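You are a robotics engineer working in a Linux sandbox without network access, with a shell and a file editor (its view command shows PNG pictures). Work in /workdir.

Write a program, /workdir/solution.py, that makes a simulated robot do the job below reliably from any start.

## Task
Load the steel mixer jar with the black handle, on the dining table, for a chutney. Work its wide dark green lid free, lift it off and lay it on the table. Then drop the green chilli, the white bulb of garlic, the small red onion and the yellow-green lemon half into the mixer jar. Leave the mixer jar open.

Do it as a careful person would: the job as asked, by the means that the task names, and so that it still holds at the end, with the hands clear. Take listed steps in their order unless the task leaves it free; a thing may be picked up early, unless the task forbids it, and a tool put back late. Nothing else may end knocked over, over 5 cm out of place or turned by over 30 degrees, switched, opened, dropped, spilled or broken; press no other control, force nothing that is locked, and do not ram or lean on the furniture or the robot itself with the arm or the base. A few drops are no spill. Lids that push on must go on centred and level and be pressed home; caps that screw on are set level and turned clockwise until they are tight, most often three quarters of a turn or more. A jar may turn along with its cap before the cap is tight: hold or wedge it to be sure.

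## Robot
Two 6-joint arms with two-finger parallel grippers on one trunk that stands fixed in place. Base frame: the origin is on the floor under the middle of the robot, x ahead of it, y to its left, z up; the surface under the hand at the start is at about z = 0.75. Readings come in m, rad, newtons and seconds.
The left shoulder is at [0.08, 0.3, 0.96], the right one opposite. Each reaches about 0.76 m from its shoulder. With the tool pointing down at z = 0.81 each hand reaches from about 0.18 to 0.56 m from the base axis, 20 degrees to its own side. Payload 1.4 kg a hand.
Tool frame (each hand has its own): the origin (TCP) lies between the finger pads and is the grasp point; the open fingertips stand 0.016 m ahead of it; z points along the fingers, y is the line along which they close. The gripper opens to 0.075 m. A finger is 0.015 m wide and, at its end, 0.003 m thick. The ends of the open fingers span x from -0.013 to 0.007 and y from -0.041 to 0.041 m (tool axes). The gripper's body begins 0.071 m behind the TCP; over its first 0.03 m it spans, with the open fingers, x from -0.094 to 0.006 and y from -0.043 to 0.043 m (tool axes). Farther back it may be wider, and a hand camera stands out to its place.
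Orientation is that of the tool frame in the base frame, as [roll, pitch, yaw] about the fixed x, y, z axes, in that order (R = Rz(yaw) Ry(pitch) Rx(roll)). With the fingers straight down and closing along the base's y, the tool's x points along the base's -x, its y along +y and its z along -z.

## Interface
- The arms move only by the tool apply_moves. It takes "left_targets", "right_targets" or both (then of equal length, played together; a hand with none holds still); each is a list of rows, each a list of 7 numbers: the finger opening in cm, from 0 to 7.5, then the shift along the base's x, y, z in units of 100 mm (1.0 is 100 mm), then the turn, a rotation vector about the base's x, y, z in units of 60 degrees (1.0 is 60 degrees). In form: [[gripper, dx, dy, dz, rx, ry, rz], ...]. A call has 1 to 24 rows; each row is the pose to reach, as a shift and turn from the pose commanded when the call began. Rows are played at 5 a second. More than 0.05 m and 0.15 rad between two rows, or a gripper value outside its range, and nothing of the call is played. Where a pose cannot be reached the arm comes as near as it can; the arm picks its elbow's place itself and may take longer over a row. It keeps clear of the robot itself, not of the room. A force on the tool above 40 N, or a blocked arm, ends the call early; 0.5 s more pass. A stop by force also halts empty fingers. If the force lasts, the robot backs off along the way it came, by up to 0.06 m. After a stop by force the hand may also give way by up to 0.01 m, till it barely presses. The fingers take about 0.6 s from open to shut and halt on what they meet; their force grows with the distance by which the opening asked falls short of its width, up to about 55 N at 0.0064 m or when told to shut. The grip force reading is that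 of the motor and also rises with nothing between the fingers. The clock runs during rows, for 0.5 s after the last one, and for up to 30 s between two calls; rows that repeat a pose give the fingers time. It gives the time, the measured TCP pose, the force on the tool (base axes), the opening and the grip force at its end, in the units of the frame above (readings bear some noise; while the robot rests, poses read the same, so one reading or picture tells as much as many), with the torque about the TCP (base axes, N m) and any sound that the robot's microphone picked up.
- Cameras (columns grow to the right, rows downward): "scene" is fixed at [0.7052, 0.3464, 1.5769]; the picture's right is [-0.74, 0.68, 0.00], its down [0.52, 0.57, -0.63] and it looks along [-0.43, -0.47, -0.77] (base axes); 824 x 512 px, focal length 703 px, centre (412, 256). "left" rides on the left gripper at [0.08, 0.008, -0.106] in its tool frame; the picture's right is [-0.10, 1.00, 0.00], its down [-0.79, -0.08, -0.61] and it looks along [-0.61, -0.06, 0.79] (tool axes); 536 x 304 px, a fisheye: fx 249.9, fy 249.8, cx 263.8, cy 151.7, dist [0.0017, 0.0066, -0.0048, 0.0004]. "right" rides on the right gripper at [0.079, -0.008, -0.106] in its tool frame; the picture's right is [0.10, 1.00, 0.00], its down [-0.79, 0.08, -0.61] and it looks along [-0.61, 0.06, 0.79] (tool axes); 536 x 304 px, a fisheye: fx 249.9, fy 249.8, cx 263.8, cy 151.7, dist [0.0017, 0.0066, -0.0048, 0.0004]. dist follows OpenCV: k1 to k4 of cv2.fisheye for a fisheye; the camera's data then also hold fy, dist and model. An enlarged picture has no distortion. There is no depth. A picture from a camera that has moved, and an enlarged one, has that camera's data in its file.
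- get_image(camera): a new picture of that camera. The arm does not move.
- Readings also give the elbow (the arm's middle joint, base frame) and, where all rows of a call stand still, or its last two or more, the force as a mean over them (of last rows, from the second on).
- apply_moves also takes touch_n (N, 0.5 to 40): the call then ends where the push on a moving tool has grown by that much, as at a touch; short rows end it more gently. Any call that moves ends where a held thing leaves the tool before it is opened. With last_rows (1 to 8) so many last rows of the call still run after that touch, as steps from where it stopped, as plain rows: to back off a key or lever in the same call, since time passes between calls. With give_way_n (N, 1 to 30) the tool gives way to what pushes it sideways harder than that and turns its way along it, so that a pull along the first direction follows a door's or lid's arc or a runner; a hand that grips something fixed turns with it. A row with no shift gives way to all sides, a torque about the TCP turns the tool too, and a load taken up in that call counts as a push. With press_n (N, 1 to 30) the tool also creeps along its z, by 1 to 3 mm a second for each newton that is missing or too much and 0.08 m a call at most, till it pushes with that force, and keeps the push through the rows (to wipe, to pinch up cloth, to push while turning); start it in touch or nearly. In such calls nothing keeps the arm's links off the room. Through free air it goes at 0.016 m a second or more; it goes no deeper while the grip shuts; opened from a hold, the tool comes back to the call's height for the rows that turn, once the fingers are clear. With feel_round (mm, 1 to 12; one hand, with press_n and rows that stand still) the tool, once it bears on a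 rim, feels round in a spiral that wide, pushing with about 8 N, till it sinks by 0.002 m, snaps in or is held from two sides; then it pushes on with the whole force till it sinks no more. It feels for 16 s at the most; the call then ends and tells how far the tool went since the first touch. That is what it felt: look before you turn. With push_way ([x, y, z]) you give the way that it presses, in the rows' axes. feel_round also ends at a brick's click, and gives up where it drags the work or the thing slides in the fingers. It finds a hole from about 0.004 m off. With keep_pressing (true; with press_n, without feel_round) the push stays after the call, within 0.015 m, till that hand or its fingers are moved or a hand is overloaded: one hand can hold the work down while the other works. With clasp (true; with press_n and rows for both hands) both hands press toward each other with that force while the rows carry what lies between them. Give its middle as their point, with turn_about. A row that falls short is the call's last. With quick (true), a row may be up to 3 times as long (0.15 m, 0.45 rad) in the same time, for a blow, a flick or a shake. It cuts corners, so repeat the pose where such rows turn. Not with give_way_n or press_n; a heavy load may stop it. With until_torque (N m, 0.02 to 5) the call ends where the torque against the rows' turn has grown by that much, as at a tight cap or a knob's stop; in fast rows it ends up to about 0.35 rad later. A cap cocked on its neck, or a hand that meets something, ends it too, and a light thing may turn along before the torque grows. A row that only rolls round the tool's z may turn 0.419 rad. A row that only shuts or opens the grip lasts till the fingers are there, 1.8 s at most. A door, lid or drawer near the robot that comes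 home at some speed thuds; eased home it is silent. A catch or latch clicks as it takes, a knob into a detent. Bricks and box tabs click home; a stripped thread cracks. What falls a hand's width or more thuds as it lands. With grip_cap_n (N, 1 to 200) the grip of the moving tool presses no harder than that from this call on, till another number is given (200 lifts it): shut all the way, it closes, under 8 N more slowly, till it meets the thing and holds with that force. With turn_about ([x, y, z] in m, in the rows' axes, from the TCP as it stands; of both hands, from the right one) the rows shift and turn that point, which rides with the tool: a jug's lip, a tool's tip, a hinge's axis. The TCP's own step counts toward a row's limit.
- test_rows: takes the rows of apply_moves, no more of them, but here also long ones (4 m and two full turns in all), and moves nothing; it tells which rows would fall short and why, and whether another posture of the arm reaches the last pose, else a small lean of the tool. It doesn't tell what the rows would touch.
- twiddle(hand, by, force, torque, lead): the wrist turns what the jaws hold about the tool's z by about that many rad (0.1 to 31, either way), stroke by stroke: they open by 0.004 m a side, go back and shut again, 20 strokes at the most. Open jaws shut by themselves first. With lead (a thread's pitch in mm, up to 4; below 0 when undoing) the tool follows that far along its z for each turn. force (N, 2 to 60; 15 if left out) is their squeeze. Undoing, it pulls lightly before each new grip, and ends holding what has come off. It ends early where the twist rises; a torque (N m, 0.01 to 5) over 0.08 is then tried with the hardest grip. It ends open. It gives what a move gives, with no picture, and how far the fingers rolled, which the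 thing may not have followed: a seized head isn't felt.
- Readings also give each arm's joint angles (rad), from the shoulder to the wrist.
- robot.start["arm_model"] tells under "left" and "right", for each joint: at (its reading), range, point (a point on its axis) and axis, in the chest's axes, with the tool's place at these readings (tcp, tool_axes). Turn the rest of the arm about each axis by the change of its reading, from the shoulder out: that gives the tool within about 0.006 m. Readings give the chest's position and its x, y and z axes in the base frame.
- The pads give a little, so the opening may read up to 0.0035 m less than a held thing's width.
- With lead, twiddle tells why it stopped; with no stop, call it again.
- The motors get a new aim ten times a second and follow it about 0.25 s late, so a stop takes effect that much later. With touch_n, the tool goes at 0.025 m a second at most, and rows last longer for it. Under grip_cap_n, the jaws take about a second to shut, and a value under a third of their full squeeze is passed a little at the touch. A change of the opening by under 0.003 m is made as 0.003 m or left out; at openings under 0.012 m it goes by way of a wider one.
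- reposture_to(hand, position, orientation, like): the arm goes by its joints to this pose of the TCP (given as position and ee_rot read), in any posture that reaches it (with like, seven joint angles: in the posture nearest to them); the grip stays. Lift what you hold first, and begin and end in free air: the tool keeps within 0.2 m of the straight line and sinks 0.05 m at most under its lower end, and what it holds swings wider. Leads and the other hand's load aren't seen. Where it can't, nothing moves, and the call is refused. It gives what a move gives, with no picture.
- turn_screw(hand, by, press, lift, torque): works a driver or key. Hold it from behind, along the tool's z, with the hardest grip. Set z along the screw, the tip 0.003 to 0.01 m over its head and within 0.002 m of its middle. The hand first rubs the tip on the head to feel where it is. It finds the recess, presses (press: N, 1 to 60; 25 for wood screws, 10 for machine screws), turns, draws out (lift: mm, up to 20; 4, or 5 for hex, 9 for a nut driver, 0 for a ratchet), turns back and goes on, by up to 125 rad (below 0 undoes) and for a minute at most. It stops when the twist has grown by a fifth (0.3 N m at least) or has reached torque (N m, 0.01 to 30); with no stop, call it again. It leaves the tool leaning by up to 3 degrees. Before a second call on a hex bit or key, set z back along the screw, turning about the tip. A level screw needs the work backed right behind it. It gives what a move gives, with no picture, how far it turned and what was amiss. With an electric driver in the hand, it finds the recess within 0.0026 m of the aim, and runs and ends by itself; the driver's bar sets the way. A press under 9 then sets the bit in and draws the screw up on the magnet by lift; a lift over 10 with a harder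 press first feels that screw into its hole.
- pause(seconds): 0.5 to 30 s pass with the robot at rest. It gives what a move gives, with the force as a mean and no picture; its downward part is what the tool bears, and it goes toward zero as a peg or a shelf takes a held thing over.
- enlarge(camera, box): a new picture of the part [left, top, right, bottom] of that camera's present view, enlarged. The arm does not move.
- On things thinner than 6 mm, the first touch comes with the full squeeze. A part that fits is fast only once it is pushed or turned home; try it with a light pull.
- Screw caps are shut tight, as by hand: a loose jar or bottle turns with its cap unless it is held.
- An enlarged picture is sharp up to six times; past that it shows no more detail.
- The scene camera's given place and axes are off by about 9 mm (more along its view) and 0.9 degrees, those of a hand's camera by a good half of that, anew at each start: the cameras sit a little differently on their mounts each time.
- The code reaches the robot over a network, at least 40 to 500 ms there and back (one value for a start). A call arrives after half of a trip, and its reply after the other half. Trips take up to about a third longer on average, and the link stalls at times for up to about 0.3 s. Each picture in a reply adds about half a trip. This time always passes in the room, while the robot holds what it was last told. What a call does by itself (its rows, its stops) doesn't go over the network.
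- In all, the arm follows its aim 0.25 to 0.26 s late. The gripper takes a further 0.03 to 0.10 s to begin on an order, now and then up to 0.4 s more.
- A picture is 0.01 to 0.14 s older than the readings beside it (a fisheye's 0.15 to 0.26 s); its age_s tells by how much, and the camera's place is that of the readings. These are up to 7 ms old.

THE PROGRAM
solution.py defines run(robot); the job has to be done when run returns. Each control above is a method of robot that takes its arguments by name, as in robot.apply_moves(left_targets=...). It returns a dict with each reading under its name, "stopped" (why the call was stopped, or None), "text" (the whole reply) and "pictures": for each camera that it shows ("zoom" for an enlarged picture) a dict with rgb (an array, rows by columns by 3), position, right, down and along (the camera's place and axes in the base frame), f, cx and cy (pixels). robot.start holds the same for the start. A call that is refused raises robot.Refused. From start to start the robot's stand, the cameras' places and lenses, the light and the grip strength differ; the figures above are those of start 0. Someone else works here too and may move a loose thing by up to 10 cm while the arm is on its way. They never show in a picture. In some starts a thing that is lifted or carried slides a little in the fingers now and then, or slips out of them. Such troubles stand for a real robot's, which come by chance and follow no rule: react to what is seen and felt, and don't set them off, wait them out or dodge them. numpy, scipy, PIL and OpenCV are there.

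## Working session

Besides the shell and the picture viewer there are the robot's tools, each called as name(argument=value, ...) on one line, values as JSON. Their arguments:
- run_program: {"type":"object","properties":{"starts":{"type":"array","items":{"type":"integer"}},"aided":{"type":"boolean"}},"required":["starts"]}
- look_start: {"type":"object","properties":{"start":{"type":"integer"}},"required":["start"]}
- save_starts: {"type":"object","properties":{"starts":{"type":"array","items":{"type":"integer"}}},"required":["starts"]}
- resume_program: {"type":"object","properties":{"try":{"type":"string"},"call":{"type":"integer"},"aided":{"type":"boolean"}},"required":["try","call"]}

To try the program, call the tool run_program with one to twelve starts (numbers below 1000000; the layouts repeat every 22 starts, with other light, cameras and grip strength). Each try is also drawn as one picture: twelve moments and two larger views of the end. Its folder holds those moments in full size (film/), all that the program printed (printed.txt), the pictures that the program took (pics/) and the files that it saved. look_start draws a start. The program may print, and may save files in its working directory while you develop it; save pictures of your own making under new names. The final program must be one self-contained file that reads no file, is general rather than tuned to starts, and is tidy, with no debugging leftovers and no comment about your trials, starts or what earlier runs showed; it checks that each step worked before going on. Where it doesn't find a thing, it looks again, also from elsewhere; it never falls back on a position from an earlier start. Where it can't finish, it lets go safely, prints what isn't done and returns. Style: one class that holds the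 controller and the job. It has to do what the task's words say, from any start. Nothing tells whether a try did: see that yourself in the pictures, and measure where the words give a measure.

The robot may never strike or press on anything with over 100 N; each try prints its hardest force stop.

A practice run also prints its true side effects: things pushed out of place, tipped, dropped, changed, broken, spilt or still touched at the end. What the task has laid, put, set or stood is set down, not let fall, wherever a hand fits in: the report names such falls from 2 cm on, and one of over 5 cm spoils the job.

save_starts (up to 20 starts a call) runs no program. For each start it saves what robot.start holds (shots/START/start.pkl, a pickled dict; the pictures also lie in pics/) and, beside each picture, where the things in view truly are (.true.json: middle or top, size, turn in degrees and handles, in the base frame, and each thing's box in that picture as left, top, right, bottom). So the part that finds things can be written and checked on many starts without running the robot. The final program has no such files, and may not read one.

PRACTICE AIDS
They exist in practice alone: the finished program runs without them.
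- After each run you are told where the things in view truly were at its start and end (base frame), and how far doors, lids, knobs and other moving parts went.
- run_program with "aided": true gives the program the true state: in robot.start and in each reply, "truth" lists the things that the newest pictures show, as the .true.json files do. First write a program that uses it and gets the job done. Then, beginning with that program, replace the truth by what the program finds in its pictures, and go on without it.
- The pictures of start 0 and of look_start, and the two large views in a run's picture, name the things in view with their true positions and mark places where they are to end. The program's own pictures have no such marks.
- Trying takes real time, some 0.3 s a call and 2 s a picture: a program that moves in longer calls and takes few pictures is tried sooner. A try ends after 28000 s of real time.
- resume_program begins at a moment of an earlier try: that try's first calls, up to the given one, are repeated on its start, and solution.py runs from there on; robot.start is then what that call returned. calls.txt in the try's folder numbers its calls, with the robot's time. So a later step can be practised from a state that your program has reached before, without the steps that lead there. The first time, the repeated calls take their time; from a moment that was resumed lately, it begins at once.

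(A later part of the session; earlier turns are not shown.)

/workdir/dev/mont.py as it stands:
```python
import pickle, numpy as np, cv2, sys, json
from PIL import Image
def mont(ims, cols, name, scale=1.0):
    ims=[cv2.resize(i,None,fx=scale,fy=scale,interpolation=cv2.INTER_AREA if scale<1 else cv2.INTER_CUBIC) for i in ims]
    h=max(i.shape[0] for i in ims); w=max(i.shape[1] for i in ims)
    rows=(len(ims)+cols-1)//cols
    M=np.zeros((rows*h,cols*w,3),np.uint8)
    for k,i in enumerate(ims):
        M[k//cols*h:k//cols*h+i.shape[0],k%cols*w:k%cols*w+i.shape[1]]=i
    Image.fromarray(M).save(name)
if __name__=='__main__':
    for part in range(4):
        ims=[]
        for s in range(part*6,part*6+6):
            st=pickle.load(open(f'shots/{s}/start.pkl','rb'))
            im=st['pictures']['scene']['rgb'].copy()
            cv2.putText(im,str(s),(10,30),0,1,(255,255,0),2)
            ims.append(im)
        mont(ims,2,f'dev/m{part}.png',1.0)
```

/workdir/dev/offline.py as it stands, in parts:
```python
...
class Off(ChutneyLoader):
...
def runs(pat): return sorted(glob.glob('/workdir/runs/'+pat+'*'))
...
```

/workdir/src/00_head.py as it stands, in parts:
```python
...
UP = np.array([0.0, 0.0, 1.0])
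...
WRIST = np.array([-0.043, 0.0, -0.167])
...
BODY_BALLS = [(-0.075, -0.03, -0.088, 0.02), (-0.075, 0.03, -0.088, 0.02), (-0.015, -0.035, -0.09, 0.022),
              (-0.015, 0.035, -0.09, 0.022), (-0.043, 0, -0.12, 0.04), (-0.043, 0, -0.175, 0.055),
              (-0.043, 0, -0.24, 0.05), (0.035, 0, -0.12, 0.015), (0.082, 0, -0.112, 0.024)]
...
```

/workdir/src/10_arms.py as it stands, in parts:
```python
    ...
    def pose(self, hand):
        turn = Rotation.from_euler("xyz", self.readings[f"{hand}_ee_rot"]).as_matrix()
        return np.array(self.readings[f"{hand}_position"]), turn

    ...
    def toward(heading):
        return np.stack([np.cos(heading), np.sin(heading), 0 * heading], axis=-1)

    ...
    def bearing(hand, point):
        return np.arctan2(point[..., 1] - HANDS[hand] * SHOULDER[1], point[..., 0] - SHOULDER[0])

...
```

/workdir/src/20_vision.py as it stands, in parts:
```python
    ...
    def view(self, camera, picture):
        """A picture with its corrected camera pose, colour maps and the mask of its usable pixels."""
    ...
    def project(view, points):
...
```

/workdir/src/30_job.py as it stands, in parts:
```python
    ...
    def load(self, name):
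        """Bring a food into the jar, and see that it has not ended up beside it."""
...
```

```bash
cd /workdir && cat src/30_job.py
```

```text
    # ------------------------------------------------------------------ looking around

    def lookouts(self, hands=HANDS):
        """Views of the table: from the scene camera, then from hands that go where they see much of it."""
        free = [hand for hand in HANDS if self.held[hand] != "handle"]
        for hand in free:
            self.park(hand)
        yield self.look("scene")
        for hand in (hand for hand in hands if hand in free):
            side = HANDS[hand]
            for x, y, z, heading, tilt in ((0.28, 0.16, 0.97, 0.35, 0.0), (0.42, 0.19, 0.99, 0.2, 0.35)):
                self.travel(hand, np.array([x, side * y, z]), self.leaning(-side * heading, tilt))
                yield self.look(hand)
            self.park(hand)

    def least_tilt(self, hand, position):
        """The tool axes nearest to upright, but leaning outward, with which a hand reaches a position."""
        turns = self.leaning(self.bearing(hand, position), np.linspace(0.35, 1.05, 15))
        return turns[np.argmax(self.reach(hand, position, turns).clip(max=0.15))]

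    def face_jar(self, hand):
        """A view of the whole jar and the table around it."""
        position = self.jar.foot * LEVEL + 0.97 * UP - 0.14 * self.toward(self.bearing(hand, self.jar.foot))
        self.park(OTHER[hand])
        self.travel(hand, position, self.least_tilt(hand, position))
        return self.look(hand)

    def survey(self):
        """Note the closed jar, the food and the bare parts of the table."""
        self.overviews = [self.look(hand, self.robot.start["pictures"][hand]) for hand in HANDS]
        for view in self.lookouts(["right"]):
            self.overviews.append(view)
            self.note_closed_jar(view)
        for name in FOODS:
            sightings = [sighting for view in self.overviews for sighting in self.find_food(view, name)]
            support = [sum(other.score for other in sightings if np.linalg.norm(other.place - one.place) < 0.05)
                       - one.distance for one in sightings]
            if sightings:
                self.food[name] = sightings[np.argmax(support)]

    def note_closed_jar(self, view):
        lid = self.find_lid(view, TABLE + LID_HIGH)
        if lid:
            self.lid = lid.place
            self.jar = SimpleNamespace(foot=lid.place * LEVEL + TABLE * UP, heading=None)
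        return lid

    def search_handle(self):
        """Find the jar anew, with the heading of its handle."""
        if not any(self.note_closed_jar(view) for view in self.lookouts()):
            raise self.Setback("the mixer jar is nowhere to be seen")
        for camera in (*HANDS, "scene"):
            view = self.face_jar(camera) if camera in HANDS else self.look(camera)
            self.overviews.append(view)
            jar = self.find_jar(view, self.jar.foot)
            if jar:
                self.jar = jar
                return
        raise self.Setback("the jar's handle is nowhere to be seen")

    def search_lid(self):
        """Find the lid anew, be it on the jar or on the table."""
        self.lid = None
        for view in self.lookouts():
            lids = [self.find_lid(view, TABLE + height) for height in (LID_HIGH, LID_DEPTH)]
            on_jar = lids[0] and np.linalg.norm((lids[0].place - self.jar.foot) * LEVEL) < RIM_RADIUS
            lid = max(filter(None, lids[0 if on_jar else 1:]), key=lambda lid: lid.score, default=None)
            if lid:
                self.lid = lid.place
                return
        raise self.Setback("the lid is nowhere to be seen")

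    def search_mouth(self):
        """Find the open jar anew."""
        for view in self.lookouts():
            mouth = self.find_mouth(view, self.jar.foot * LEVEL + (TABLE + RIM_HIGH) * UP, 0.06)
            if mouth is not None:
                self.jar.foot = mouth - RIM_HIGH * UP
                return

    def spot_food(self, view, name):
        """Note a food if a view shows it plainly, at a place where a close look has not failed before."""
        for sighting in self.find_food(view, name):
            if sighting.score > 0.5 and all(np.linalg.norm(sighting.place - decoy) > 0.03 for decoy in self.decoys):
                self.food[name] = sighting
                return True
        return False

    def locate_handle(self, hand):
        jar = self.find_jar(self.look(hand), self.jar.foot, self.jar.heading)
        if not jar:
            self.jar.heading = None
            raise self.Setback("the jar's handle is not where it was")
        self.jar, self.lid = jar, jar.foot + LID_HIGH * UP
        return jar.grip

    def locate_knob(self, hand):
        lid = self.find_lid(self.look(hand), self.lid[2])
        self.lid = lid and lid.place
        if not lid:
            raise self.Setback("the lid is not where it was")
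        return lid.place + KNOB_HIGH * UP

    def locate_food(self, hand, name):
        last = self.food.pop(name)
        sightings = self.find_food(self.look(hand), name)
        sighting = max(sightings, key=lambda one: one.score - 5 * np.linalg.norm(one.place - last.place), default=None)
        if not sighting:
            if not self.way_out[hand]:
                self.decoys.append(last.place)
            raise self.Setback(f"the {name} is not where it was")
        self.food[name] = sighting
        if sighting.heading is not None and abs(self.wrapped(sighting.heading - last.heading, np.pi)) > 0.3:
            raise self.Setback(f"the {name} does not lie as it did")
        return sighting.place

    def locate_mouth(self, hand):
        self.check_hold(hand)
        mouth = self.find_mouth(self.look(hand), self.jar.foot + RIM_HIGH * UP, 0.03)
        if mouth is None:
            self.search_mouth()
            raise self.Setback("the jar's mouth is not where it was")
        self.jar.foot = mouth - RIM_HIGH * UP
        return mouth

    # ------------------------------------------------------------------ opening the jar

    def hold_jar(self):
        """Grip the jar's handle, square to it, with the hand that has the most room there."""
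        if not self.jar or self.jar.heading is None:
            self.search_handle()
        swerves, tilts = (grid.ravel() for grid in np.meshgrid(np.linspace(-0.9, 0.9, 19), (0.75, 0.85)))
        ways = self.toward(self.jar.heading + np.pi + swerves)
        turns = self.leaning(self.jar.heading + np.pi + swerves, tilts)
        opening = GRIPS["handle"].opening
        costs = {hand: 5 * abs(swerves) - tilts + sum(
            self.drawback(hand, self.jar.grip + offset, turns, opening, "handle", 0.02)
            for offset in (0 * ways, 0.04 * UP - 0.11 * ways)) for hand in HANDS}
        hand = min(HANDS, key=lambda hand: costs[hand].min())
        way, turn = ways[costs[hand].argmin()], turns[costs[hand].argmin()]
        self.park(OTHER[hand])
        self.opening[hand] = opening
        offsets = [0.04 * UP - 0.11 * way, -0.045 * way, 0.003 * way]
        self.close_in(hand, self.jar.grip, turn, offsets, lambda: self.locate_handle(hand), 0.004)
        self.grip(hand, "handle")
        return hand

    def take_knob(self, hand):
        bearing = self.bearing(hand, self.lid)
        way, turn = self.toward(bearing), self.leaning(bearing, KNOB_TILT)
        self.opening[hand] = GRIPS["lid"].opening
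        offsets = [0.05 * UP - 0.08 * way, 0.022 * UP - 0.04 * way, -0.002 * UP - 0.005 * way]
        self.close_in(hand, self.lid + KNOB_HIGH * UP, turn, offsets, lambda: self.locate_knob(hand), 0.004)
        self.grip(hand, "lid")

    def work_lid_free(self, holder, lifter):
        """Draw the knob up and the handle down in small steps, keeping the jar in its place, till the lid gives."""
        rest = {hand: self.pose(hand) for hand in HANDS}
        drift = strain = dict.fromkeys(HANDS, np.zeros(3))
        free = False
        for _ in range(30):
            steps = {hand: -0.6 * drift[hand] * LEVEL for hand in HANDS}
            steps[lifter][2] = 0.01 if drift[lifter][2] < 0.015 else 0.003
            steps[holder][2] = -np.clip(0.004 + 0.7 * drift[holder][2], 0, 0.012)
            strain = {hand: strain[hand] + steps[hand] for hand in HANDS}
            stopped = self.play({hand: [[*steps[hand], 0, 0, 0]] for hand in HANDS})
            drift = {hand: self.pose(hand)[0] - rest[hand][0] for hand in HANDS}
            free = self.readings["heard"] == "pop" or drift[lifter][2] - drift[holder][2] > 0.035
            if free or stopped or not all(map(self.holds, HANDS)):
                break
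        print("pull", _, self.readings["heard"], stopped, *((strain[h] * 1000).round() for h in HANDS), *((drift[h] * 1000).round() for h in HANDS))
        free = free and all(map(self.holds, HANDS))
        if not stopped:
            self.play({hand: np.outer([0.25, 0.5, 0.75, 1], [*(-strain[hand]), 0, 0, 0])
                       for hand in ([holder] if free else HANDS)})
        if stopped or not free:
            for hand in filter(self.holds, HANDS):
                self.follow(hand, [rest[hand]])
        if not free:
            self.release(lifter)
            raise self.Setback("the lid did not come free")
        self.way_out[lifter] = (rest[lifter][0] + 0.05 * UP, rest[lifter][1])

    def free_spot(self, hand):
        """A bare spot on the table, wide enough for the lid, that a hand gets to with ease."""
        xs, ys = np.meshgrid(np.arange(0.34, 0.8, 0.01), np.arange(-0.3, 0.3, 0.01))
        spots = np.column_stack([xs.ravel(), ys.ravel(), np.full(xs.size, TABLE)])
        rings = np.array([radius * self.toward(angle) for radius in (0.025, 0.05, 0.07, 0.085, 0.1, 0.115)
                          for angle in np.arange(0, 2 * np.pi, 0.2)])
        clutter = np.min([self.clutter(view, spots[:, None] + rings) for view in self.overviews], axis=0)
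        cost = clutter @ np.where(np.linalg.norm(rings, axis=1) < 0.09, 0.5, 0.15)
        cost += 5 * np.linalg.norm(spots - self.jar.foot, axis=1)
        turns = self.leaning(self.bearing(hand, spots), KNOB_TILT)
        cost += sum(self.drawback(hand, spots + height * UP, turns, self.width(hand), gap=0.05)
                    for height in (0.04, 0.13, 0.22))
        return spots[np.argmin(cost)]

    def set_down(self, hand):
        """Lay what a hand holds on a bare spot of the table, and tell where."""
        self.withdraw(hand)
        spot = self.free_spot(hand)
        turn = self.leaning(self.bearing(hand, spot), KNOB_TILT)
        self.travel(hand, spot + 0.06 * UP, turn)
        self.check_hold(hand)
        self.way_out[hand] = (spot + 0.09 * UP - 0.08 * turn[:, 2] * LEVEL, turn)
        self.touch_down(hand, 2.0, 0.08)
        self.release(hand)
        self.withdraw(hand)
        return spot

    def remove_lid(self):
        """Take the lid off, steadying the jar by its handle, and lay it on the table."""
        if "lid" not in self.held.values():
            if self.lid is None and self.jar:
                self.search_lid()
            on_jar = self.lid is None or self.lid[2] > TABLE + RIM_HIGH / 2
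            holder = self.hand_with("handle") or on_jar and self.hold_jar()
            lifter = OTHER[holder] if holder else "left" if self.lid[1] > 0 else "right"
            self.take_knob(lifter)
            if on_jar:
                self.work_lid_free(holder, lifter)
        lifter, self.lid = self.hand_with("lid"), None
        self.lid = self.set_down(lifter) + LID_DEPTH * UP
        self.locate_knob(lifter)

    def let_go_of_jar(self):
        hand = self.hand_with("handle")
        if hand:
            self.release(hand)
            self.withdraw(hand)
            self.jar = self.find_jar(self.look(hand), self.jar.foot, self.jar.heading) or self.jar

    # ------------------------------------------------------------------ loading the jar

    def plan_grasp(self, name):
        """The hand and tool axes that take a food with the most room."""
        place, heading = self.food[name].place, self.food[name].heading
        options = []
        for hand, side in HANDS.items():
            bearing = self.bearing(hand, place)
            skews = np.zeros(19) if heading is None else np.tile([-0.3, 0, 0.3], 2)
            headings = bearing + np.linspace(-1.8, 1.8, 19) if heading is None else heading + np.repeat([0, np.pi], 3)
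            for tilt in (0.0, 0.15, 0.35, 0.55):
                turns = self.leaning(headings + skews, tilt)
                cost = sum(self.drawback(hand, place - back * turns[..., 2], turns, GRIPS[name].opening, name, 0.025)
                           for back in (TIP - FOODS[name].middle, 0.06, 0.13))
                cost += 0.3 * abs(self.wrapped(headings - bearing)) + 5 * abs(skews) + 2 * tilt - 3 * side * place[1]
                options.append((cost.min(), hand, turns[cost.argmin()]))
        return min(options, key=lambda option: option[0])[1:]

    def pick(self, name):
        """Set the fingertips on the table either side of a food, grip it and lift it."""
        hand, turn = self.plan_grasp(name)
        along = turn[:, 2]
        offset = -(TIP + FOODS[name].middle / along[2]) * along
        self.park(OTHER[hand])
        self.opening[hand] = GRIPS[name].opening
        offsets = [-0.13 * along, -0.075 * along, offset + 0.018 * UP]
        self.close_in(hand, self.food[name].place, turn, offsets, lambda: self.locate_food(hand, name), 0.005)
        for last in (False, False, True):
            self.touch_down(hand, 3.5, 0.05)
            position, axes = self.pose(hand)
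            self.table[hand] = (position + axes @ [0.005, 0, TIP])[2]
            miss = (self.locate_food(hand, name) + offset - position) * LEVEL
            print(name, "miss", (miss @ axes * 1000).round(), "table", round(self.table[hand], 4))
            if last or np.linalg.norm(miss @ axes / [0.005, 0.01, 0.005]) < 1:
                break
            self.shift(hand, 0.022 * UP)
            self.go(hand, position + miss + 0.012 * UP, turn)
        self.grip(hand, name)
        self.way_out[hand] = (self.pose(hand)[0] - 0.08 * along, turn)
        self.withdraw(hand)
        self.check_hold(hand)
        self.decoys.clear()
        del self.food[name]

    def drop(self, hand):
        """Let a food go in the jar's mouth."""
        mouth = self.jar.foot + RIM_HIGH * UP
        way, turn = self.toward(self.bearing(hand, mouth)), self.least_tilt(hand, mouth + 0.05 * UP)
        offsets = [0.065 * UP - 0.05 * way, 0.01 * UP]
        self.close_in(hand, mouth, turn, offsets, lambda: self.locate_mouth(hand), 0.012)
        self.check_hold(hand)
        self.release(hand)
        self.withdraw(hand)

    def load(self, name):
        """Bring a food into the jar, and see that it has not ended up beside it."""
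        if not self.hand_with(name):
            if name not in self.food and not any(self.spot_food(view, name) for view in self.lookouts()):
                if name in self.done:
                    return
                raise self.Setback(f"the {name} is nowhere to be seen")
            self.done.discard(name)
            self.pick(name)
        hand = self.hand_with(name)
        try:
            self.drop(hand)
        finally:
            if not self.holds(hand) and np.linalg.norm((self.pose(hand)[0] - self.jar.foot) * LEVEL) < 0.08:
                self.done.add(name)
        if self.spot_food(self.face_jar(hand), name):
            raise self.Setback(f"the {name} seems to lie beside the jar")

    # ------------------------------------------------------------------ the job

    def hand_with(self, thing):
        return next((hand for hand in HANDS if self.held[hand] == thing), None)

    def attempt(self, step, *arguments, tries=8):
        """Try a step till it works; after a setback, hands that hold nothing open and back away."""
        for _ in range(tries):
            try:
                for hand in HANDS:
                    if self.held[hand] and not self.holds(hand):
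                        self.release(hand)
                    if not self.held[hand]:
                        self.withdraw(hand)
                step(*arguments)
                return True
            except (self.Setback, self.robot.Refused) as setback:
                print(f"Setback: {setback}.")
        return False

    def clear_hands(self):
        """Set down whatever is still held, and take both hands out of the way."""
        for hand in HANDS:
            if self.held[hand] not in (None, "handle"):
                self.set_down(hand)
        self.let_go_of_jar()
        for hand in HANDS:
            self.park(hand)

    def check_table(self):
        """Look over the whole table for food that is still outside the jar."""
        for view in self.lookouts():
            for name in self.done & set(FOODS) - set(self.food):
                self.spot_food(view, name)

    def run(self):
        self.attempt(self.survey)
        if self.attempt(self.remove_lid):
            self.done.add("lid")
            self.attempt(self.let_go_of_jar)
            for name in FOODS:
                if not self.attempt(self.load, name):
                    self.attempt(self.clear_hands)
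            self.attempt(self.check_table)
            for name in FOODS:
                if name in self.done and name in self.food:
                    self.attempt(self.load, name)
        self.attempt(self.clear_hands)
        missing = [name for name in FOODS if name not in self.done]
        if "lid" not in self.done:
            print("Not done: the lid has not been laid on the table.")
        if missing:
            print(f"Not done: not in the jar: {', '.join(missing)}.")
        else:
            print("Done: the lid lies on the table and all four ingredients are in the open jar.")


def run(robot):
    ChutneyLoader(robot).run()
```

```bash
cd /workdir && cat dev/offline.py dev/devlog.py dev/t_view.py dev/showlog.py dev/ed.py dev/build.py dev/mv.sh dev/tl.py; ls runs/008_start0 | head -20
```

```text
import sys,glob,pickle,numpy as np; sys.path.insert(0,'/workdir/dev')
from mont import mont
import cv2
np.set_printoptions(precision=1,suppress=True,linewidth=200)
src=''.join(open(f).read() for f in sorted(glob.glob('/workdir/src/*.py')))
exec(compile(src,'all','exec'))
NAMES={'chilli':'green chilli','garlic':'garlic','onion':'onion','lemon':'lemon half'}
class Off(ChutneyLoader):
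    def __init__(s,start={}): super().__init__(SimpleNamespace(start=start))
def replay(run):
    o=Off(); L=pickle.load(open(run+'/log.pkl','rb'))
    for i,e in enumerate(L):
        o.readings=e['st']; c=e['cam']; e['i']=i; o.held=e.get('held',o.held)
        if c=='scene' and e['pic']['f']>1100: continue
        v=o.look(c,e['pic']); o.last=None
        yield o,v,e,{t['name']:t for t in e['truth'] or []}
def runs(pat): return sorted(glob.glob('/workdir/runs/'+pat+'*'))
def draw(o,v,edges,im):
    for image,points,tangents,radius,weight in edges:
        n=np.cross(points-v.origin,tangents); n/=np.linalg.norm(n,axis=-1,keepdims=True)
        for q,c in((points+radius*n,(0,255,255)),(points+(radius+0.004)*n,(255,0,255))):
            for u in o.project(v,q)[0]: cv2.circle(im,(int(round(u[0]*4)),int(round(u[1]*4))),4 if c[0]==0 else 2,c,-1,cv2.LINE_AA,2)
_fit=ChutneyLoader.fit
def fit(self,view,model,*a,**k):
    r=_fit(self,view,model,*a,**k); self.last=(r,model(r[0][None])); return r
Off.fit=fit
def overlay(o,v,tag=''):
    im=v.rgb.copy()
    if getattr(o,'last',None): draw(o,v,o.last[1],im); tag+=f' {o.last[0][1]:.2f}'
    cv2.putText(im,tag,(5,18),0,0.6,(255,255,0),2); return im
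import pickle, sys, numpy as np, traceback, time
class Proxy:
    def __init__(s,robot):
        s._r=robot; s.start=robot.start; s.Refused=robot.Refused; s.log=[]; s.st={k:v for k,v in robot.start.items() if k not in('pictures','text')}
        s.f=open('moves.txt','w'); s.n=0; s.job=None; s.moves=[]
        for c,p in robot.start.get('pictures',{}).items(): s.log.append(dict(tag='start',cam=c,pic=p,st=dict(s.st),truth=robot.start.get('truth'),held={'left':None,'right':None},n=0))
    def who(s):
        names=[f.name for f in traceback.extract_stack() if f.filename.endswith('solution.py')]
        return '.'.join(n for n in names if n not in('run','play','follow','<lambda>','look','attempt','_run'))
    def __getattr__(s,name):
        fn=getattr(s._r,name)
        def call(**k):
            r=fn(**k); s.n+=1
            if name in('get_image','enlarge'):
                p=list(r['pictures'].values())[0]
                s.log.append(dict(tag=s.who(),cam=k['camera'],pic=p,st=dict(s.st),truth=r.get('truth'),held=dict(s.job.held),n=s.n))
                s.f.write(f"{s.n} PIC {len(s.log)-1} {k['camera']} {s.who()}\n")
            else:
                s.st.update({a:b for a,b in r.items() if a not in('pictures','text')})
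                s.moves.append((s.n,s.who(),k,{a:b for a,b in r.items() if a not in('pictures',)}))
                for h in('left','right'):
                    rows=k.get(h+'_targets')
                    if rows:
                        o={a:b for a,b in k.items() if 'targets' not in a}
                        s.f.write(f"{s.n} t{r['clock']:.0f} {s.who()} {h[0]} n{len(rows)} g{rows[-1][0]:.1f} d{(np.array(rows[-1][1:4])*100).round(1).tolist()} {o or ''} -> {(np.array(r[h+'_position'])*1000).round(1).tolist()} F{r[h+'_ft_force']} w{r[h+'_gripper_width']*1000:.1f} {r.get('heard') or ''} {r['stopped'] or ''}\n")
            s.f.flush()
            return r
        return call
def wrap(cls):
    def run(robot):
        p=Proxy(robot); job=cls(p); p.job=job
        try: job.run()
        finally:
            pickle.dump(p.log,open('log.pkl','wb')); pickle.dump(p.moves,open('moves.pkl','wb'))
    return run
from offline import *
# t_view run what idx,idx ...
ims=[]; args=sys.argv[1:]
for pat,what,idx in zip(args[::3],args[1::3],args[2::3]):
  idx=[int(i) for i in idx.split(',')]
  for o,v,e,T in replay(runs(pat)[0]):
    if 'mixer jar' in T:
        t=T['mixer jar']; yaw=np.radians(t['yaw']); J=np.array(t['centre'])-0.027*o.toward(yaw); J[2]=0.75
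        o.jar=SimpleNamespace(foot=J,heading=yaw)
    if e['i'] not in idx: continue
    info=''
    if what=='mouth': m=o.find_mouth(v,J+[0,0,0.168],0.03); info=(o.last[0][0][:3]-J-[0,0,0.168])*1000,np.degrees(o.last[0][0][3:])
    if what=='jar': m=o.find_jar(v,J+[0.01,0.01,0]); info=(o.last[0][0][:3]-J)*1000,np.degrees(o.last[0][0][3:]),m is not None
    if what=='lid': m=o.find_lid(v,T['mixer jar lid']['centre'][2]-0.005); info=(o.last[0][0][:3]-T['mixer jar lid']['centre'])*1000,np.degrees(o.last[0][0][3:])
    im=overlay(o,v,str(e['i']))
    if what in FOODS:
        f=o.find_food(v,what); info=[((s.place*1000).round(),round(s.score,2),round(s.radius*1000,1)) for s in f],T.get(NAMES[what],{}).get('centre')
        for s in f: cv2.circle(im,tuple(o.project(v,s.place).round().astype(int)),4,(0,255,255),1)
    print(pat,e['i'],e['cam'],e['tag'][-30:],info)
    if what!='raw': im[~v.usable]=im[~v.usable]//2+np.array([0,0,60],np.uint8)
    if im.shape[1]>536: im=cv2.resize(im,(489,304),interpolation=cv2.INTER_AREA)
    ims.append(im)
    if e['i']==max(idx): break
mont(ims,3,'/workdir/dev/m1.png')
import sys,pickle; sys.path.insert(0,'/workdir/dev')
from mont import *
import glob
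d=sorted(glob.glob('/workdir/runs/*'))[-1] if sys.argv[1]=='last' else glob.glob('/workdir/runs/'+sys.argv[1]+'*')[0]
L=pickle.load(open(d+'/log.pkl','rb'))
sel=sys.argv[2] if len(sys.argv)>2 else ''
ims=[]
for k,e in enumerate(L):
    if sel and not any(x in e['cam']+':'+e['tag'] for x in sel.split(',')): continue
    im=e['pic']['rgb']; sc=min(536/im.shape[1],333/im.shape[0]); im=cv2.resize(im,None,fx=sc,fy=sc,interpolation=cv2.INTER_AREA)
    cv2.putText(im,f"{k} {e['tag']}",(5,18),0,0.6,(0,255,255),2); ims.append(im)
mont(ims,3,'/workdir/dev/m1.png'); print(d,len(ims))
H='/workdir/src/00_head.py'; A='/workdir/src/10_arms.py'; V='/workdir/src/20_vision.py'; J='/workdir/src/30_job.py'
def sub(p,a,b,n=1):
    s=open(p).read(); assert a in s,(p,a); open(p,'w').write(s.replace(a,b) if n==0 else s.replace(a,b,n))
def between(p,a,b,new):
    s=open(p).read(); i=s.index(a); j=s.index(b,i) if b else len(s); open(p,'w').write(s[:i]+new+s[j:])
import glob,sys
s=''.join(open(f).read() for f in sorted(glob.glob('/workdir/src/*.py')))
if 'dev' in sys.argv: s+="\n\nimport sys; sys.path.insert(0,'/workdir/dev'); import devlog; run=devlog.wrap(ChutneyLoader)\n"
compile(s,'solution.py','exec')
open('/workdir/solution.py','w').write(s)
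print(len(s.splitlines()),'lines')
#!/bin/bash
# mv.sh run from to
awk -v a=$2 -v b=$3 '$1>=a && $1<=b' /workdir/runs/$1*/moves.txt | sed -e 's/remove_lid\.//; s/load\.//; s/close_in\.//; s/, /,/g; s/stopped in row/STOP/; s/; the commanded.*//' -e "s/{'press_n': \([0-9.]*\).*}/press\1/" | cut -c1-190
import sys,pickle,glob,numpy as np
for d in sorted(glob.glob('/workdir/runs/'+sys.argv[1]+'*')):
    L=pickle.load(open(d+'/log.pkl','rb')); last={}
    print(d)
    for i,e in enumerate(L):
        for t in e['truth'] or []:
            if len(sys.argv)>2 and not any(x in t['name'] for x in sys.argv[2].split(',')): continue
            c=np.array(t['centre']); y=t.get('yaw',0)
            if t['name']=='mixer jar': c=c-0.027*np.array([np.cos(np.radians(y)),np.sin(np.radians(y)),0])
            if t['name'] in last and (np.linalg.norm(c-last[t['name']][0])>0.002 or abs(y-last[t['name']][1])>2):
                print(' ',i,'call',e['n'],e['tag'],t['name'],(c*1000).round(),y,'by',((c-last[t['name']][0])*1000).round())
                last[t['name']]=(c,y)
            last.setdefault(t['name'],(c,y))
calls.txt
film
film.png
log.pkl
moves.pkl
moves.txt
pics
printed.txt
solution.py
```

```bash
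cd /workdir && for s in 0 2 3 4 5 6; do echo "== $s"; cat runs/008_start$s/printed.txt | cut -c1-150 | uniq -c | head -50; done
```

```text
== 0
      1 Setback: the jar's handle is nowhere to be seen.
      1 Setback: the target is not where it was.
      1 pull 11 pop None [ 13.  30. -35.] [ -1.   9. 106.] [ 1.  1. -9.] [-0.  1. 25.]
      1 Setback: the left hand was stopped: stopped in row 4 (left hand): the arm was blocked (forearm on something outside); the commanded pose is now the me
      1 Setback: the target is not where it was.
      1 chilli miss [ 5.  4. -0.] table 0.7544
      1 Setback: the target is not where it was.
      1 garlic miss [-2. -0.  0.] table 0.7504
      1 Setback: the target is not where it was.
      1 onion miss [10.  2. -0.] table 0.752
      1 onion miss [ 6.  1. -0.] table 0.7514
      1 onion miss [ 4.  1. -0.] table 0.752
      7 Setback: the target is not where it was.
      1 lemon miss [-2. -2.  0.] table 0.7498
      1 Setback: the target is not where it was.
      1 Setback: the chilli is not where it was.
      7 Setback: the chilli is nowhere to be seen.
      1 Setback: the garlic is not where it was.
      7 Setback: the garlic is nowhere to be seen.
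      1 Not done: not in the jar: chilli, garlic, onion.
== 2
      1 pull 9 pop None [ 18.  28. -33.] [ 3. 10. 79.] [  8.  18. -24.] [ 4.  6. 54.]
      1 chilli miss [ 5. -6. -0.] table 0.7538
      1 chilli miss [ 1. -1. -0.] table 0.7535
      1 Setback: the target is not where it was.
      1 garlic miss [ 7. -4. -0.] table 0.7509
      1 garlic miss [ 8. -3. -0.] table 0.7507
      1 garlic miss [ 8. -3. -0.] table 0.7508
      1 Setback: the target is not where it was.
      1 onion miss [ 5.  2. -0.] table 0.7529
      1 onion miss [ 4.  2. -0.] table 0.7529
      1 Setback: the target is not where it was.
      1 lemon miss [ 1.  4. -0.] table 0.7501
      1 Setback: the right hand was stopped: stopped in row 3 (right hand): the held thing left the tool; the commanded pose is now the measured one.
      1 Setback: the right hand has no hold of the lemon.
      1 lemon miss [ 1.  4. -0.] table 0.7502
      8 Setback: the target is not where it was.
      1 Not done: not in the jar: garlic.
== 3
      1 pull 7 pop None [  8.  17. -20.] [ 8.  2. 80.] [  1.   7. -12.] [ 5.  2. 49.]
      1 chilli miss [ 4. -4. -0.] table 0.7497
      1 garlic miss [-1. -4. -0.] table 0.7516
      1 Setback: the target is not where it was.
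      1 onion miss [ 8. -0. -0.] table 0.7503
      1 onion miss [ 4. -1. -0.] table 0.7503
      7 Setback: the target is not where it was.
      1 lemon miss [ 3. -3. -0.] table 0.7502
      1 Setback: the jar's mouth is not where it was.
      1 Setback: the target is not where it was.
      1 Setback: the chilli is not where it was.
      6 Setback: the chilli is nowhere to be seen.
      1 Setback: the chilli is not where it was.
      1 Not done: not in the jar: chilli, onion.
== 4
      1 pull 6 pop None [ 14.  19. -21.] [ 3.  8. 70.] [  4.   9. -14.] [ 7.  6. 50.]
      1 chilli miss [ 5. -5. -0.] table 0.752
      1 chilli miss [ 4. -2. -0.] table 0.7521
      1 Setback: the target is not where it was.
      1 garlic miss [ 1. -4. -0.] table 0.7508
      1 onion miss [ 5. -1. -0.] table 0.7522
      1 lemon miss [-0. -3. -0.] table 0.7502
      8 Setback: the target is not where it was.
      1 Not done: not in the jar: garlic.
== 5
      1 pull 5 pop None [ 15.  12. -20.] [ 8.  7. 60.] [ 1. -0. -4.] [ 6.  1. 37.]
      1 chilli miss [ 1. -5. -0.] table 0.7488
      1 garlic miss [ 5.  1. -0.] table 0.7512
      1 garlic miss [ 6.  1. -0.] table 0.7513
      1 garlic miss [ 8.  1. -0.] table 0.7511
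      1 onion miss [ 7.  2. -0.] table 0.7518
      1 onion miss [ 7.  5. -0.] table 0.7519
      1 onion miss [12.  4. -0.] table 0.7614
      1 lemon miss [-5. -1. -0.] table 0.751
      1 Setback: the target is not where it was.
      1 Setback: the garlic is not where it was.
      2 Setback: the target is not where it was.
      1 Setback: the garlic is not where it was.
      2 Setback: the target is not where it was.
      1 Setback: the garlic is not where it was.
      1 Not done: not in the jar: garlic.
== 6
      1 pull 5 pop None [ 15.  13. -22.] [ 6.  8. 60.] [ 4.  2. -4.] [ 3.  2. 34.]
      1 chilli miss [ 5. -0. -0.] table 0.749
      1 chilli miss [ 5. -6. -0.] table 0.7495
      1 chilli miss [ 1. -3. -0.] table 0.7493
      1 garlic miss [ 4.  2. -0.] table 0.7516
      1 onion miss [ 9. -1. -1.] table 0.7545
      1 onion miss [11. -2. -2.] table 0.7621
      1 onion miss [-3. -1.  1.] table 0.7542
      1 lemon miss [ 1.  3. -0.] table 0.7507
      1 Done: the lid lies on the table and all four ingredients are in the open jar.
```

```bash
cd /workdir && grep -n "blocked" runs/*/moves.txt | cut -c1-420; grep -n "blocked" runs/*/calls.txt | cut -c1-300; grep -n "check_table\|spot\|face_jar" runs/008_start2/moves.txt | grep PIC | cut -c1-100
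```

```text
runs/008_start0/moves.txt:80:68 t87 load.pick.close_in.go l n4 g5.0 d[-7.1, 3.4, -47.0]  -> [369.5, 174.9, 793.9] F[0.8, -0.6, 0.5] w50.4  stopped in row 4 (left hand): the arm was blocked (forearm on something outside); the commanded pose is now the measured one
11:11 PIC 7 left remove_lid.hold_jar.search_handle.face_jar
100:90 PIC 26 left load.face_jar
141:131 PIC 37 right load.face_jar
168:158 PIC 45 right load.face_jar
213:203 PIC 59 right load.face_jar
215:205 PIC 60 scene check_table.lookouts
217:207 PIC 61 left check_table.lookouts
219:209 PIC 62 left check_table.lookouts
222:212 PIC 63 right check_table.lookouts
224:214 PIC 64 right check_table.lookouts
```

```bash
cd /workdir && bash dev/mv.sh 008_start0 58 76; python dev/tl.py 008_start0 | head -30; python - <<'E'
import pickle
M=pickle.load(open('/workdir/runs/008_start0/moves.pkl','rb'))
for n,w,k,r in M:
    if n in(66,68): print(n,w,[[round(x,2) for x in row] for row in k['left_targets']][-4:]); print(r['text'][:1200])
E
```

```text
58 PIC 19 right locate_knob
59 t75 let_go_of_jar.release l n2 g5.0 d[0.0,0.0,0.0]  -> [526.0,168.9,854.7] F[1.1,-0.7,-1.6] w50.4  
60 t77 let_go_of_jar.withdraw l n7 g5.0 d[-16.7,111.7,36.0]  -> [508.7,277.9,896.3] F[-3.0,-1.6,0.0] w50.4  
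61 PIC 20 left let_go_of_jar
62 t81 pick.park.travel r n13 g5.9 d[-262.3,-208.9,125.6]  -> [298.3,-325.7,950.6] F[2.5,0.3,-1.2] w58.8  
63 t83 pick.travel l n8 g5.0 d[-136.6,-81.0,-11.4]  -> [370.7,198.8,883.7] F[4.9,-2.4,-0.3] w50.4  
64 PIC 21 left pick.locate_food
65 t85 pick.go l n4 g5.0 d[-0.0,-22.8,-53.7]  -> [373.0,176.7,835.4] F[-4.2,3.1,1.5] w50.4  
66 t86 pick.go l n2 g5.0 d[-2.3,-0.7,-5.4]  -> [371.5,175.0,831.0] F[-0.8,-0.2,1.9] w50.4  
67 PIC 22 left pick.locate_food
68 t87 pick.go l n4 g5.0 d[-7.1,3.4,-47.0]  -> [369.5,174.9,793.9] F[0.8,-0.6,0.5] w50.4  STOP 4 (left hand): the arm was blocked (forearm on something outside)
69 t89 withdraw l n6 g5.0 d[-5.1,3.5,91.1]  -> [361.6,179.8,883.7] F[2.4,-0.5,-0.9] w50.4  
70 PIC 23 left pick.locate_food
71 t95 pick.travel l n24 g5.0 d[65.6,13.4,1.2]  -> [428.8,190.9,881.6] F[6.3,-0.8,-0.6] w50.4  
72 t96 pick.travel l n2 g5.0 d[2.7,0.6,0.1]  -> [430.5,192.4,882.0] F[4.7,-1.1,0.8] w50.4  
73 PIC 24 left pick.locate_food
74 t98 pick.go l n4 g5.0 d[3.4,14.3,-52.0]  -> [435.9,207.9,839.8] F[-0.5,-1.4,1.0] w50.4  
75 t98 pick.go l n2 g5.0 d[-2.0,-1.2,-9.8]  -> [433.0,206.9,827.2] F[-0.7,0.8,0.9] w50.4  
76 PIC 25 left pick.locate_food
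/workdir/runs/008_start0
  12 call 21 remove_lid.hold_jar.close_in.locate_handle orange [910. 155. 789.] 180.0 by [   0. -110.    0.]
  12 call 21 remove_lid.hold_jar.close_in.locate_handle orange [990. 265. 789.] -60.0 by [ 80. 110.   0.]
  13 call 23 remove_lid.hold_jar.close_in.locate_handle orange [910. 265. 789.] -100.0 by [-80.   0.   0.]
  13 call 23 remove_lid.hold_jar.close_in.locate_handle orange [910. 155. 789.] 180.0 by [   0. -110.    0.]
  14 call 26 remove_lid.hold_jar.close_in.locate_handle orange [910. 265. 789.] -100.0 by [  0. 110.   0.]
  14 call 26 remove_lid.hold_jar.close_in.locate_handle orange [910. 155. 789.] 180.0 by [   0. -110.    0.]
  15 call 29 remove_lid.hold_jar.close_in.locate_handle orange [910. 265. 789.] -100.0 by [  0. 110.   0.]
  16 call 32 remove_lid.take_knob.close_in.locate_knob mixer jar [530.  69. 837.] 95.0 by [10. -1.  3.]
  16 call 32 remove_lid.take_knob.close_in.locate_knob mixer jar lid [537.  73. 933.] 95.0 by [17.  3.  3.]
  16 call 32 remove_lid.take_knob.close_in.locate_knob orange [910. 155. 789.] 180.0 by [   0. -110.    0.]
  16 call 32 remove_lid.take_knob.close_in.locate_knob orange [910. 265. 789.] -100.0 by [  0. 110.   0.]
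  17 call 34 remove_lid.take_knob.close_in.locate_knob orange [910. 155. 789.] 180.0 by [   0. -110.    0.]
  18 call 37 remove_lid.take_knob.close_in.locate_knob jar lid [950. -50. 861.] -78.0 by [110.  60.  50.]
  19 call 58 remove_lid.locate_knob mixer jar [528.  70. 837.] 91.0 by [-2.  1.  0.]
  19 call 58 remove_lid.locate_knob mixer jar lid [625. -90. 779.] 79.0 by [  88. -163. -154.]
  19 call 58 remove_lid.locate_knob jar lid [ 840. -110.  811.] -99.0 by [-110.  -60.  -50.]
  19 call 58 remove_lid.locate_knob orange [910. 265. 789.] -100.0 by [  0. 110.   0.]
  19 call 58 remove_lid.locate_knob plastic jar [950. -50. 808.] -78.0 by [110.  60.  25.]
  20 call 61 let_go_of_jar mixer jar [520.  66. 834.] 90.0 by [-8. -4. -3.]
  20 call 61 let_go_of_jar plastic jar [ 840. -110.  783.] -99.0 by [-110.  -60.  -25.]
  20 call 61 let_go_of_jar plastic jar [950. -50. 808.] -78.0 by [110.  60.  25.]
  20 call 61 let_go_of_jar jar lid [950. -50. 861.] -78.0 by [110.  60.  50.]
  23 call 70 load.pick.close_in.locate_food green chilli [419. 213. 755.] -101.0 by [59. 22.  0.]
  29 call 88 load.drop.close_in.locate_mouth green chilli [497. 101. 960.] 153.0 by [  78. -112.  205.]
  29 call 88 load.drop.close_in.locate_mouth jar lid [ 840. -110.  811.] -99.0 by [-110.  -60.  -50.]
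  29 call 88 load.drop.close_in.locate_mouth plastic jar [ 840. -110.  783.] -99.0 by [-110.  -60.  -25.]
  30 call 90 load.drop.close_in.locate_mouth green chilli [474.  89. 971.] 151.0 by [-23. -12.  11.]
  31 call 93 load.drop.close_in.locate_mouth green chilli [520.  65. 928.] 151.0 by [ 46. -24. -43.]
  31 call 93 load.drop.close_in.locate_mouth orange [910. 155. 789.] 180.0 by [   0. -110.    0.]
66 load.pick.close_in.go [[5.0, np.float64(-0.02), np.float64(-0.01), np.float64(-0.05), np.float64(0.01), np.float64(0.01), np.float64(-0.0)], [5.0, np.float64(-0.02), np.float64(-0.01), np.float64(-0.05), np.float64(0.01), np.float64(0.01), np.float64(-0.0)]]
clock: 85.7
left_position: [0.3715, 0.175, 0.831]
left_ee_rot: [3.135, -0.004, 1.56]
left_ft_force: [-0.8, -0.2, 1.9]
left_moment: [-0.06, 0.07, -0.06]
left_gripper_width: 0.0504
left_grip_force: 0.1
left_joint angles: [0.501, 0.45, 0.0, 1.887, 0.801, 1.576, -1.08]
left_elbow: [0.178, 0.2349, 1.198]
right_position: [0.2984, -0.3257, 0.9508]
right_ee_rot: [3.138, 0.09, -3.14]
right_ft_force: [1.6, 1.2, -1.7]
right_moment: [0.02, -0.03, -0.02]
right_gripper_width: 0.0588
right_grip_force: 0.0
right_joint angles: [-0.098, -0.033, 0.0, 1.962, 1.122, 1.559, -0.099]
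right_elbow: [0.0711, -0.3012, 1.2237]
left joints allow a turn about the tool's z of: [0.873, -3.316]
chest position: [0.0001, 0.0001, 0.9602]
chest axes: [[1.0, 0.0, 0.0], [0.0, 1.0, 0.0], [0.0, 0.0, 1.0]]
68 load.pick.close_in.go [[5.0, np.float64(-0.02), np.float64(0.01), np.float64(-0.16), np.float64(-0.0), np.float64(0.0), np.float64(-0.0)], [5.0, np.float64(-0.05), np.float64(0.02), np.float64(-0.31), np.float64(-0.0), np.float64(0.0), np.float64(-0.0)], [5.0, np.float64(-0.07), np.float64(0.03), np.float64(-0.47), np.float64(-0.0), np.float64(0.01), np.float64(-0.0)], [5.0, np.float64(-0.07), np.float64(0.03), np.float64(-0.47), np.float64(-0.0), np.float64(0.01), np.float64(-0.0)]]
clock: 87.3
left_position: [0.3695, 0.1749, 0.7939]
left_ee_rot: [3.131, 0.0, 1.562]
left_ft_force: [0.8, -0.6, 0.5]
left_moment: [0.01, 0.0, 0.01]
left_gripper_width: 0.0504
left_grip_force: 0.2
left_joint angles: [0.503, 0.518, 0.0, 1.953, 0.658, 1.576, -1.077]
left_elbow: [0.1918, 0.2271, 1.189]
right_position: [0.2985, -0.3254, 0.9507]
right_ee_rot: [3.136, 0.09, -3.14]
right_ft_force: [-0.1, 0.2, 0.1]
right_moment: [0.03, -0.02, -0.02]
right_gripper_width: 0.0588
right_grip_force: 0.0
right_joint angles: [-0.098, -0.031, 0.0, 1.962, 1.122, 1.557, -0.098]
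right_elbow: [0.0711, -0.3012, 1.2237]
left joints allow a turn about the tool's z of: [0.873, -3.316]
the left forearm leant on something, up to 45 N
chest position: [0.0001, 0.0001, 0.9602]
chest axes: [[1.0, 0.0, 0.0], [0.0, 1.0, 0.0], [0.0, 0.0, 1.0]]
stops so far: 1
stopped in row 4 (left hand): the arm was blocked (forearm on something outside); the commanded pose is now the measured one
```

```bash
cd /workdir && ls runs/008_start0/film; python - <<'E'
import pickle,glob
for d in sorted(glob.glob('/workdir/runs/00[78]*')):
    M=pickle.load(open(d+'/moves.pkl','rb'))
    for n,w,k,r in M:
        for l in r['text'].splitlines():
            if 'leant' in l or 'touch' in l or 'struck' in l: print(d[-10:],n,w,l)
E
python - <<'E'
import pickle
M=pickle.load(open('/workdir/runs/008_start0/moves.pkl','rb'))
for n,w,k,r in M:
    if n in(68,): print({a:b for a,b in r.items() if a not in('text',)}.keys()); print(r.get('truth'))
E
```

```text
00_0s.png
01_25s.png
02_51s.png
03_86s.png
04_127s.png
05_157s.png
06_219s.png
07_273s.png
08_348s.png
09_423s.png
10_451s.png
11_492s.png
008_start0 68 load.pick.close_in.go the left forearm leant on something, up to 45 N
dict_keys(['stopped', 'clock', 'left_position', 'left_ee_rot', 'left_ft_force', 'left_moment', 'left_gripper_width', 'left_grip_force', 'left_joint angles', 'left_elbow', 'right_position', 'right_ee_rot', 'right_ft_force', 'right_moment', 'right_gripper_width', 'right_grip_force', 'right_joint angles', 'right_elbow', "left joints allow a turn about the tool's z of", 'the left forearm leant on something, up to 45 N', 'chest position', 'chest axes', 'stops so far', 'stopped in row 4 (left hand)', 'truth'])
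[{'name': 'mixer jar', 'centre': [0.52, 0.093, 0.834], 'size': [0.186, 0.126, 0.168], 'yaw': 90.0, 'tilt': 0, 'foot_top_z': [0.75, 0.918]}, {'name': 'green chilli', 'centre': [0.419, 0.213, 0.755], 'size': [0.066, 0.01, 0.01], 'yaw': -101.0, 'tilt': 0, 'foot_top_z': [0.75, 0.76]}, {'name': 'garlic', 'centre': [0.36, -0.07, 0.769], 'size': [0.044, 0.044, 0.039], 'yaw': -90.0, 'tilt': 0, 'foot_top_z': [0.75, 0.789]}, {'name': 'onion', 'centre': [0.34, 0.06, 0.773], 'size': [0.055, 0.053, 0.047], 'yaw': -90.0, 'tilt': 0, 'foot_top_z': [0.75, 0.797]}, {'name': 'lemon half', 'centre': [0.33, -0.17, 0.76], 'size': [0.04, 0.04, 0.021], 'yaw': -90.0, 'tilt': 0, 'foot_top_z': [0.75, 0.771]}, {'name': 'steel plate', 'centre': [0.58, -0.29, 0.762], 'size': [0.29, 0.276, 0.023], 'yaw': 102.0, 'tilt': 0, 'foot_top_z': [0.75, 0.773]}, {'name': 'mixer jar lid', 'centre': [0.625, -0.09, 0.779], 'size': [0.141, 0.137, 0.023], 'yaw': 79.0, 'tilt': 15, 'foot_top_z': [0.747, 0.812]}, {'name': 'steel bowl', 'centre': [0.63, -0.34, 0.773], 'size': [0.086, 0.086, 0.039], 'yaw': 157.0, 'tilt': 0, 'foot_top_z': [0.754, 0.793]}]
```

View /workdir/runs/008_start0/film.png

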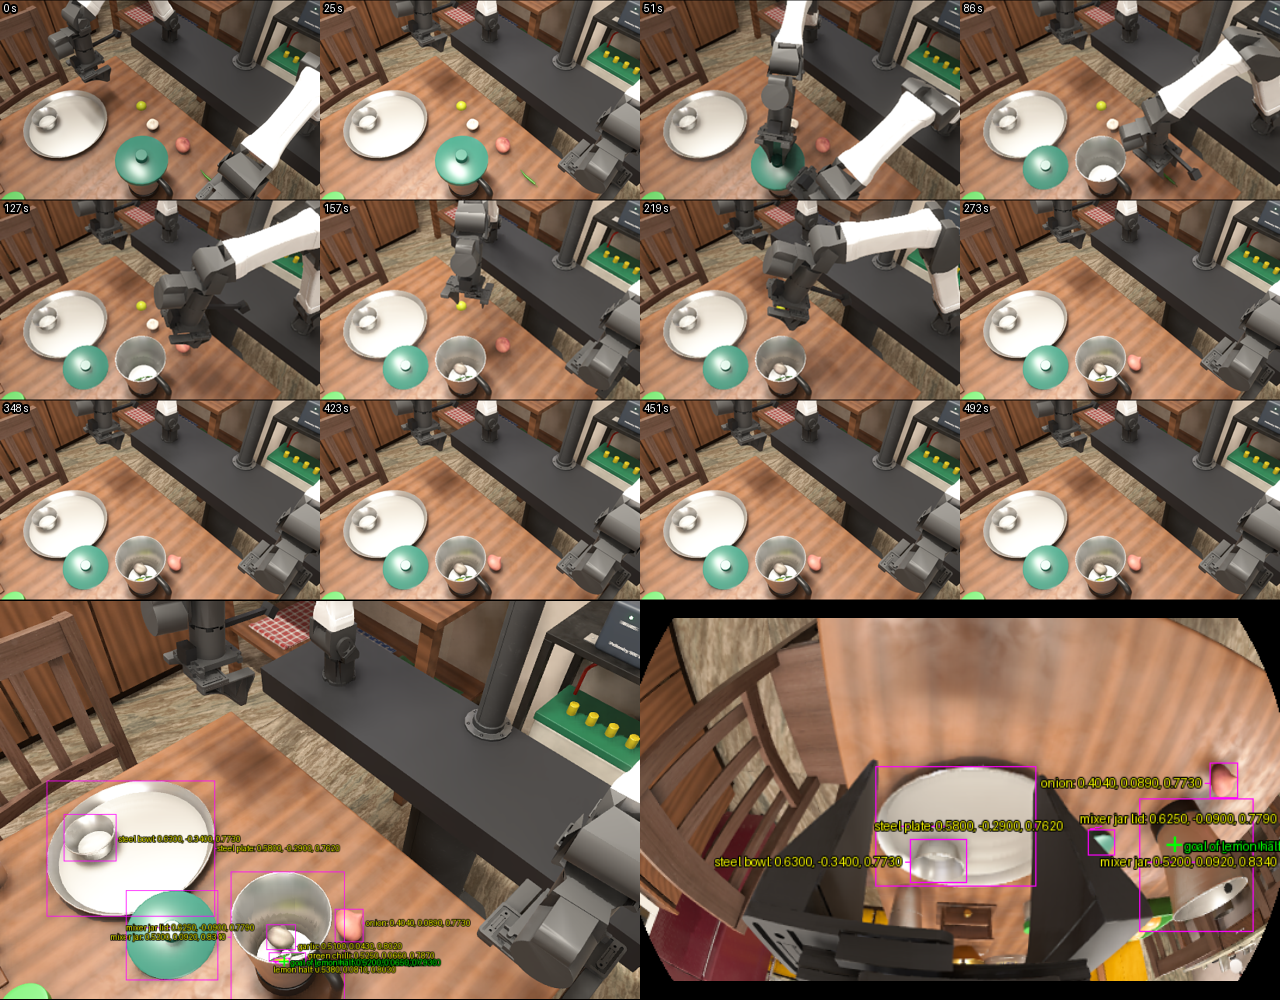

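View /workdir/runs/008_start0/film/03_86s.png

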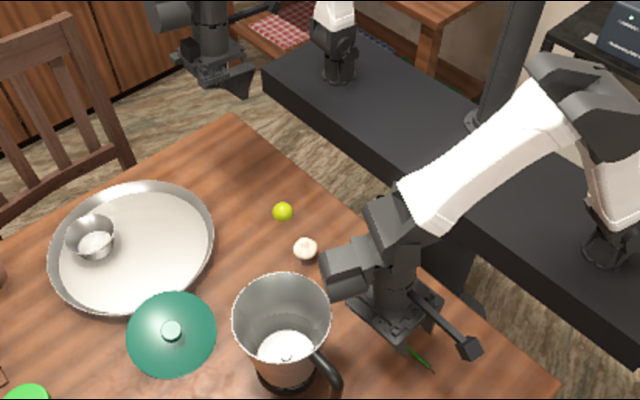

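```bash
cd /workdir/dev && cat > t_wrist.py <<'E'
from offline import *
from PIL import Image
run=runs('008_start0')[0]
M=pickle.load(open(run+'/moves.pkl','rb')); L=pickle.load(open(run+'/log.pkl','rb'))
r=[m[3] for m in M if m[0]==66][0]
o=Off(); o.readings=r
pic=[e for e in L if e['cam']=='scene'][0]['pic']; v=o.view('scene',pic)
im=np.array(Image.open(run+'/film/03_86s.png').convert('RGB')); S=3; k=im.shape[1]/824*S
im=cv2.resize(im,None,fx=S,fy=S,interpolation=cv2.INTER_CUBIC)
p,R=o.pose('left')
def P(x): return tuple((o.project(v,x)*k).round().astype(int))
for x,y,z,rad in BODY_BALLS:
    c=p+R@[x,y,z]; d=(c-v.origin)@v.axes[2]; cv2.circle(im,P(c),int(rad/d*v.focal[0]*k),(0,255,255),1)
w=p+R@WRIST; b=o.bearing('left',w); out=o.toward(b)
for i in range(0,13,2): cv2.circle(im,P(w+0.01*i*out),3,(255,0,0),-1)
for i in range(0,9,2): cv2.circle(im,P(w+0.01*i*UP),3,(255,255,0),-1)
for a in np.arange(0,6.3,0.1): cv2.circle(im,P(np.array([0.52,0.066,0.918])+0.0635*o.toward(a)),2,(0,255,0),-1)
print(w,np.degrees(b))
Image.fromarray(im[450:1200,650:1600]).save('m1.png')
E
python t_wrist.py; python - <<'E'
import pickle
s=pickle.load(open('/workdir/shots/0/start.pkl','rb'))
print(s['arm_model']['left'])
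E
```

```text
[0.4 0.1 1. ] -28.55368837811124
{'at': [0.00192, 0.46426, 0.0, 1.63049, 1.03917, 1.57638, -0.00506], 'range': [[-2.58309, 3.01942], [-1.53589, 2.05949], [0.0, 0.0], [0.03491, 3.05433], [-1.53589, 1.53589], [0.03491, 3.10669], [-2.05949, 2.05949]], 'point': [[0.06, 0.3, -0.0409], [0.08, 0.2999, 0.0], [0.08, 0.2999, 0.0], [0.1982, 0.2997, 0.2361], [0.4404, 0.2992, 0.1654], [0.4804, 0.2992, 0.0917], [0.4412, 0.2995, 0.0561]], 'axis': [[0.0, 0.0, -1.0], [0.0019, 1.0, 0.0], [0.0, 0.0, 0.0], [0.0019, 1.0, 0.0], [0.0019, 1.0, 0.0], [1.0, -0.0019, 0.0076], [-0.0076, -0.0056, 1.0]], 'slides': [False, False, False, False, False, False, False], 'tcp': [0.3982, 0.3005, -0.0752], 'tool_axes': [[-0.9999, 0.0069, -0.0076], [0.0069, 1.0, 0.0057], [0.0076, 0.0056, -1.0]]}
```

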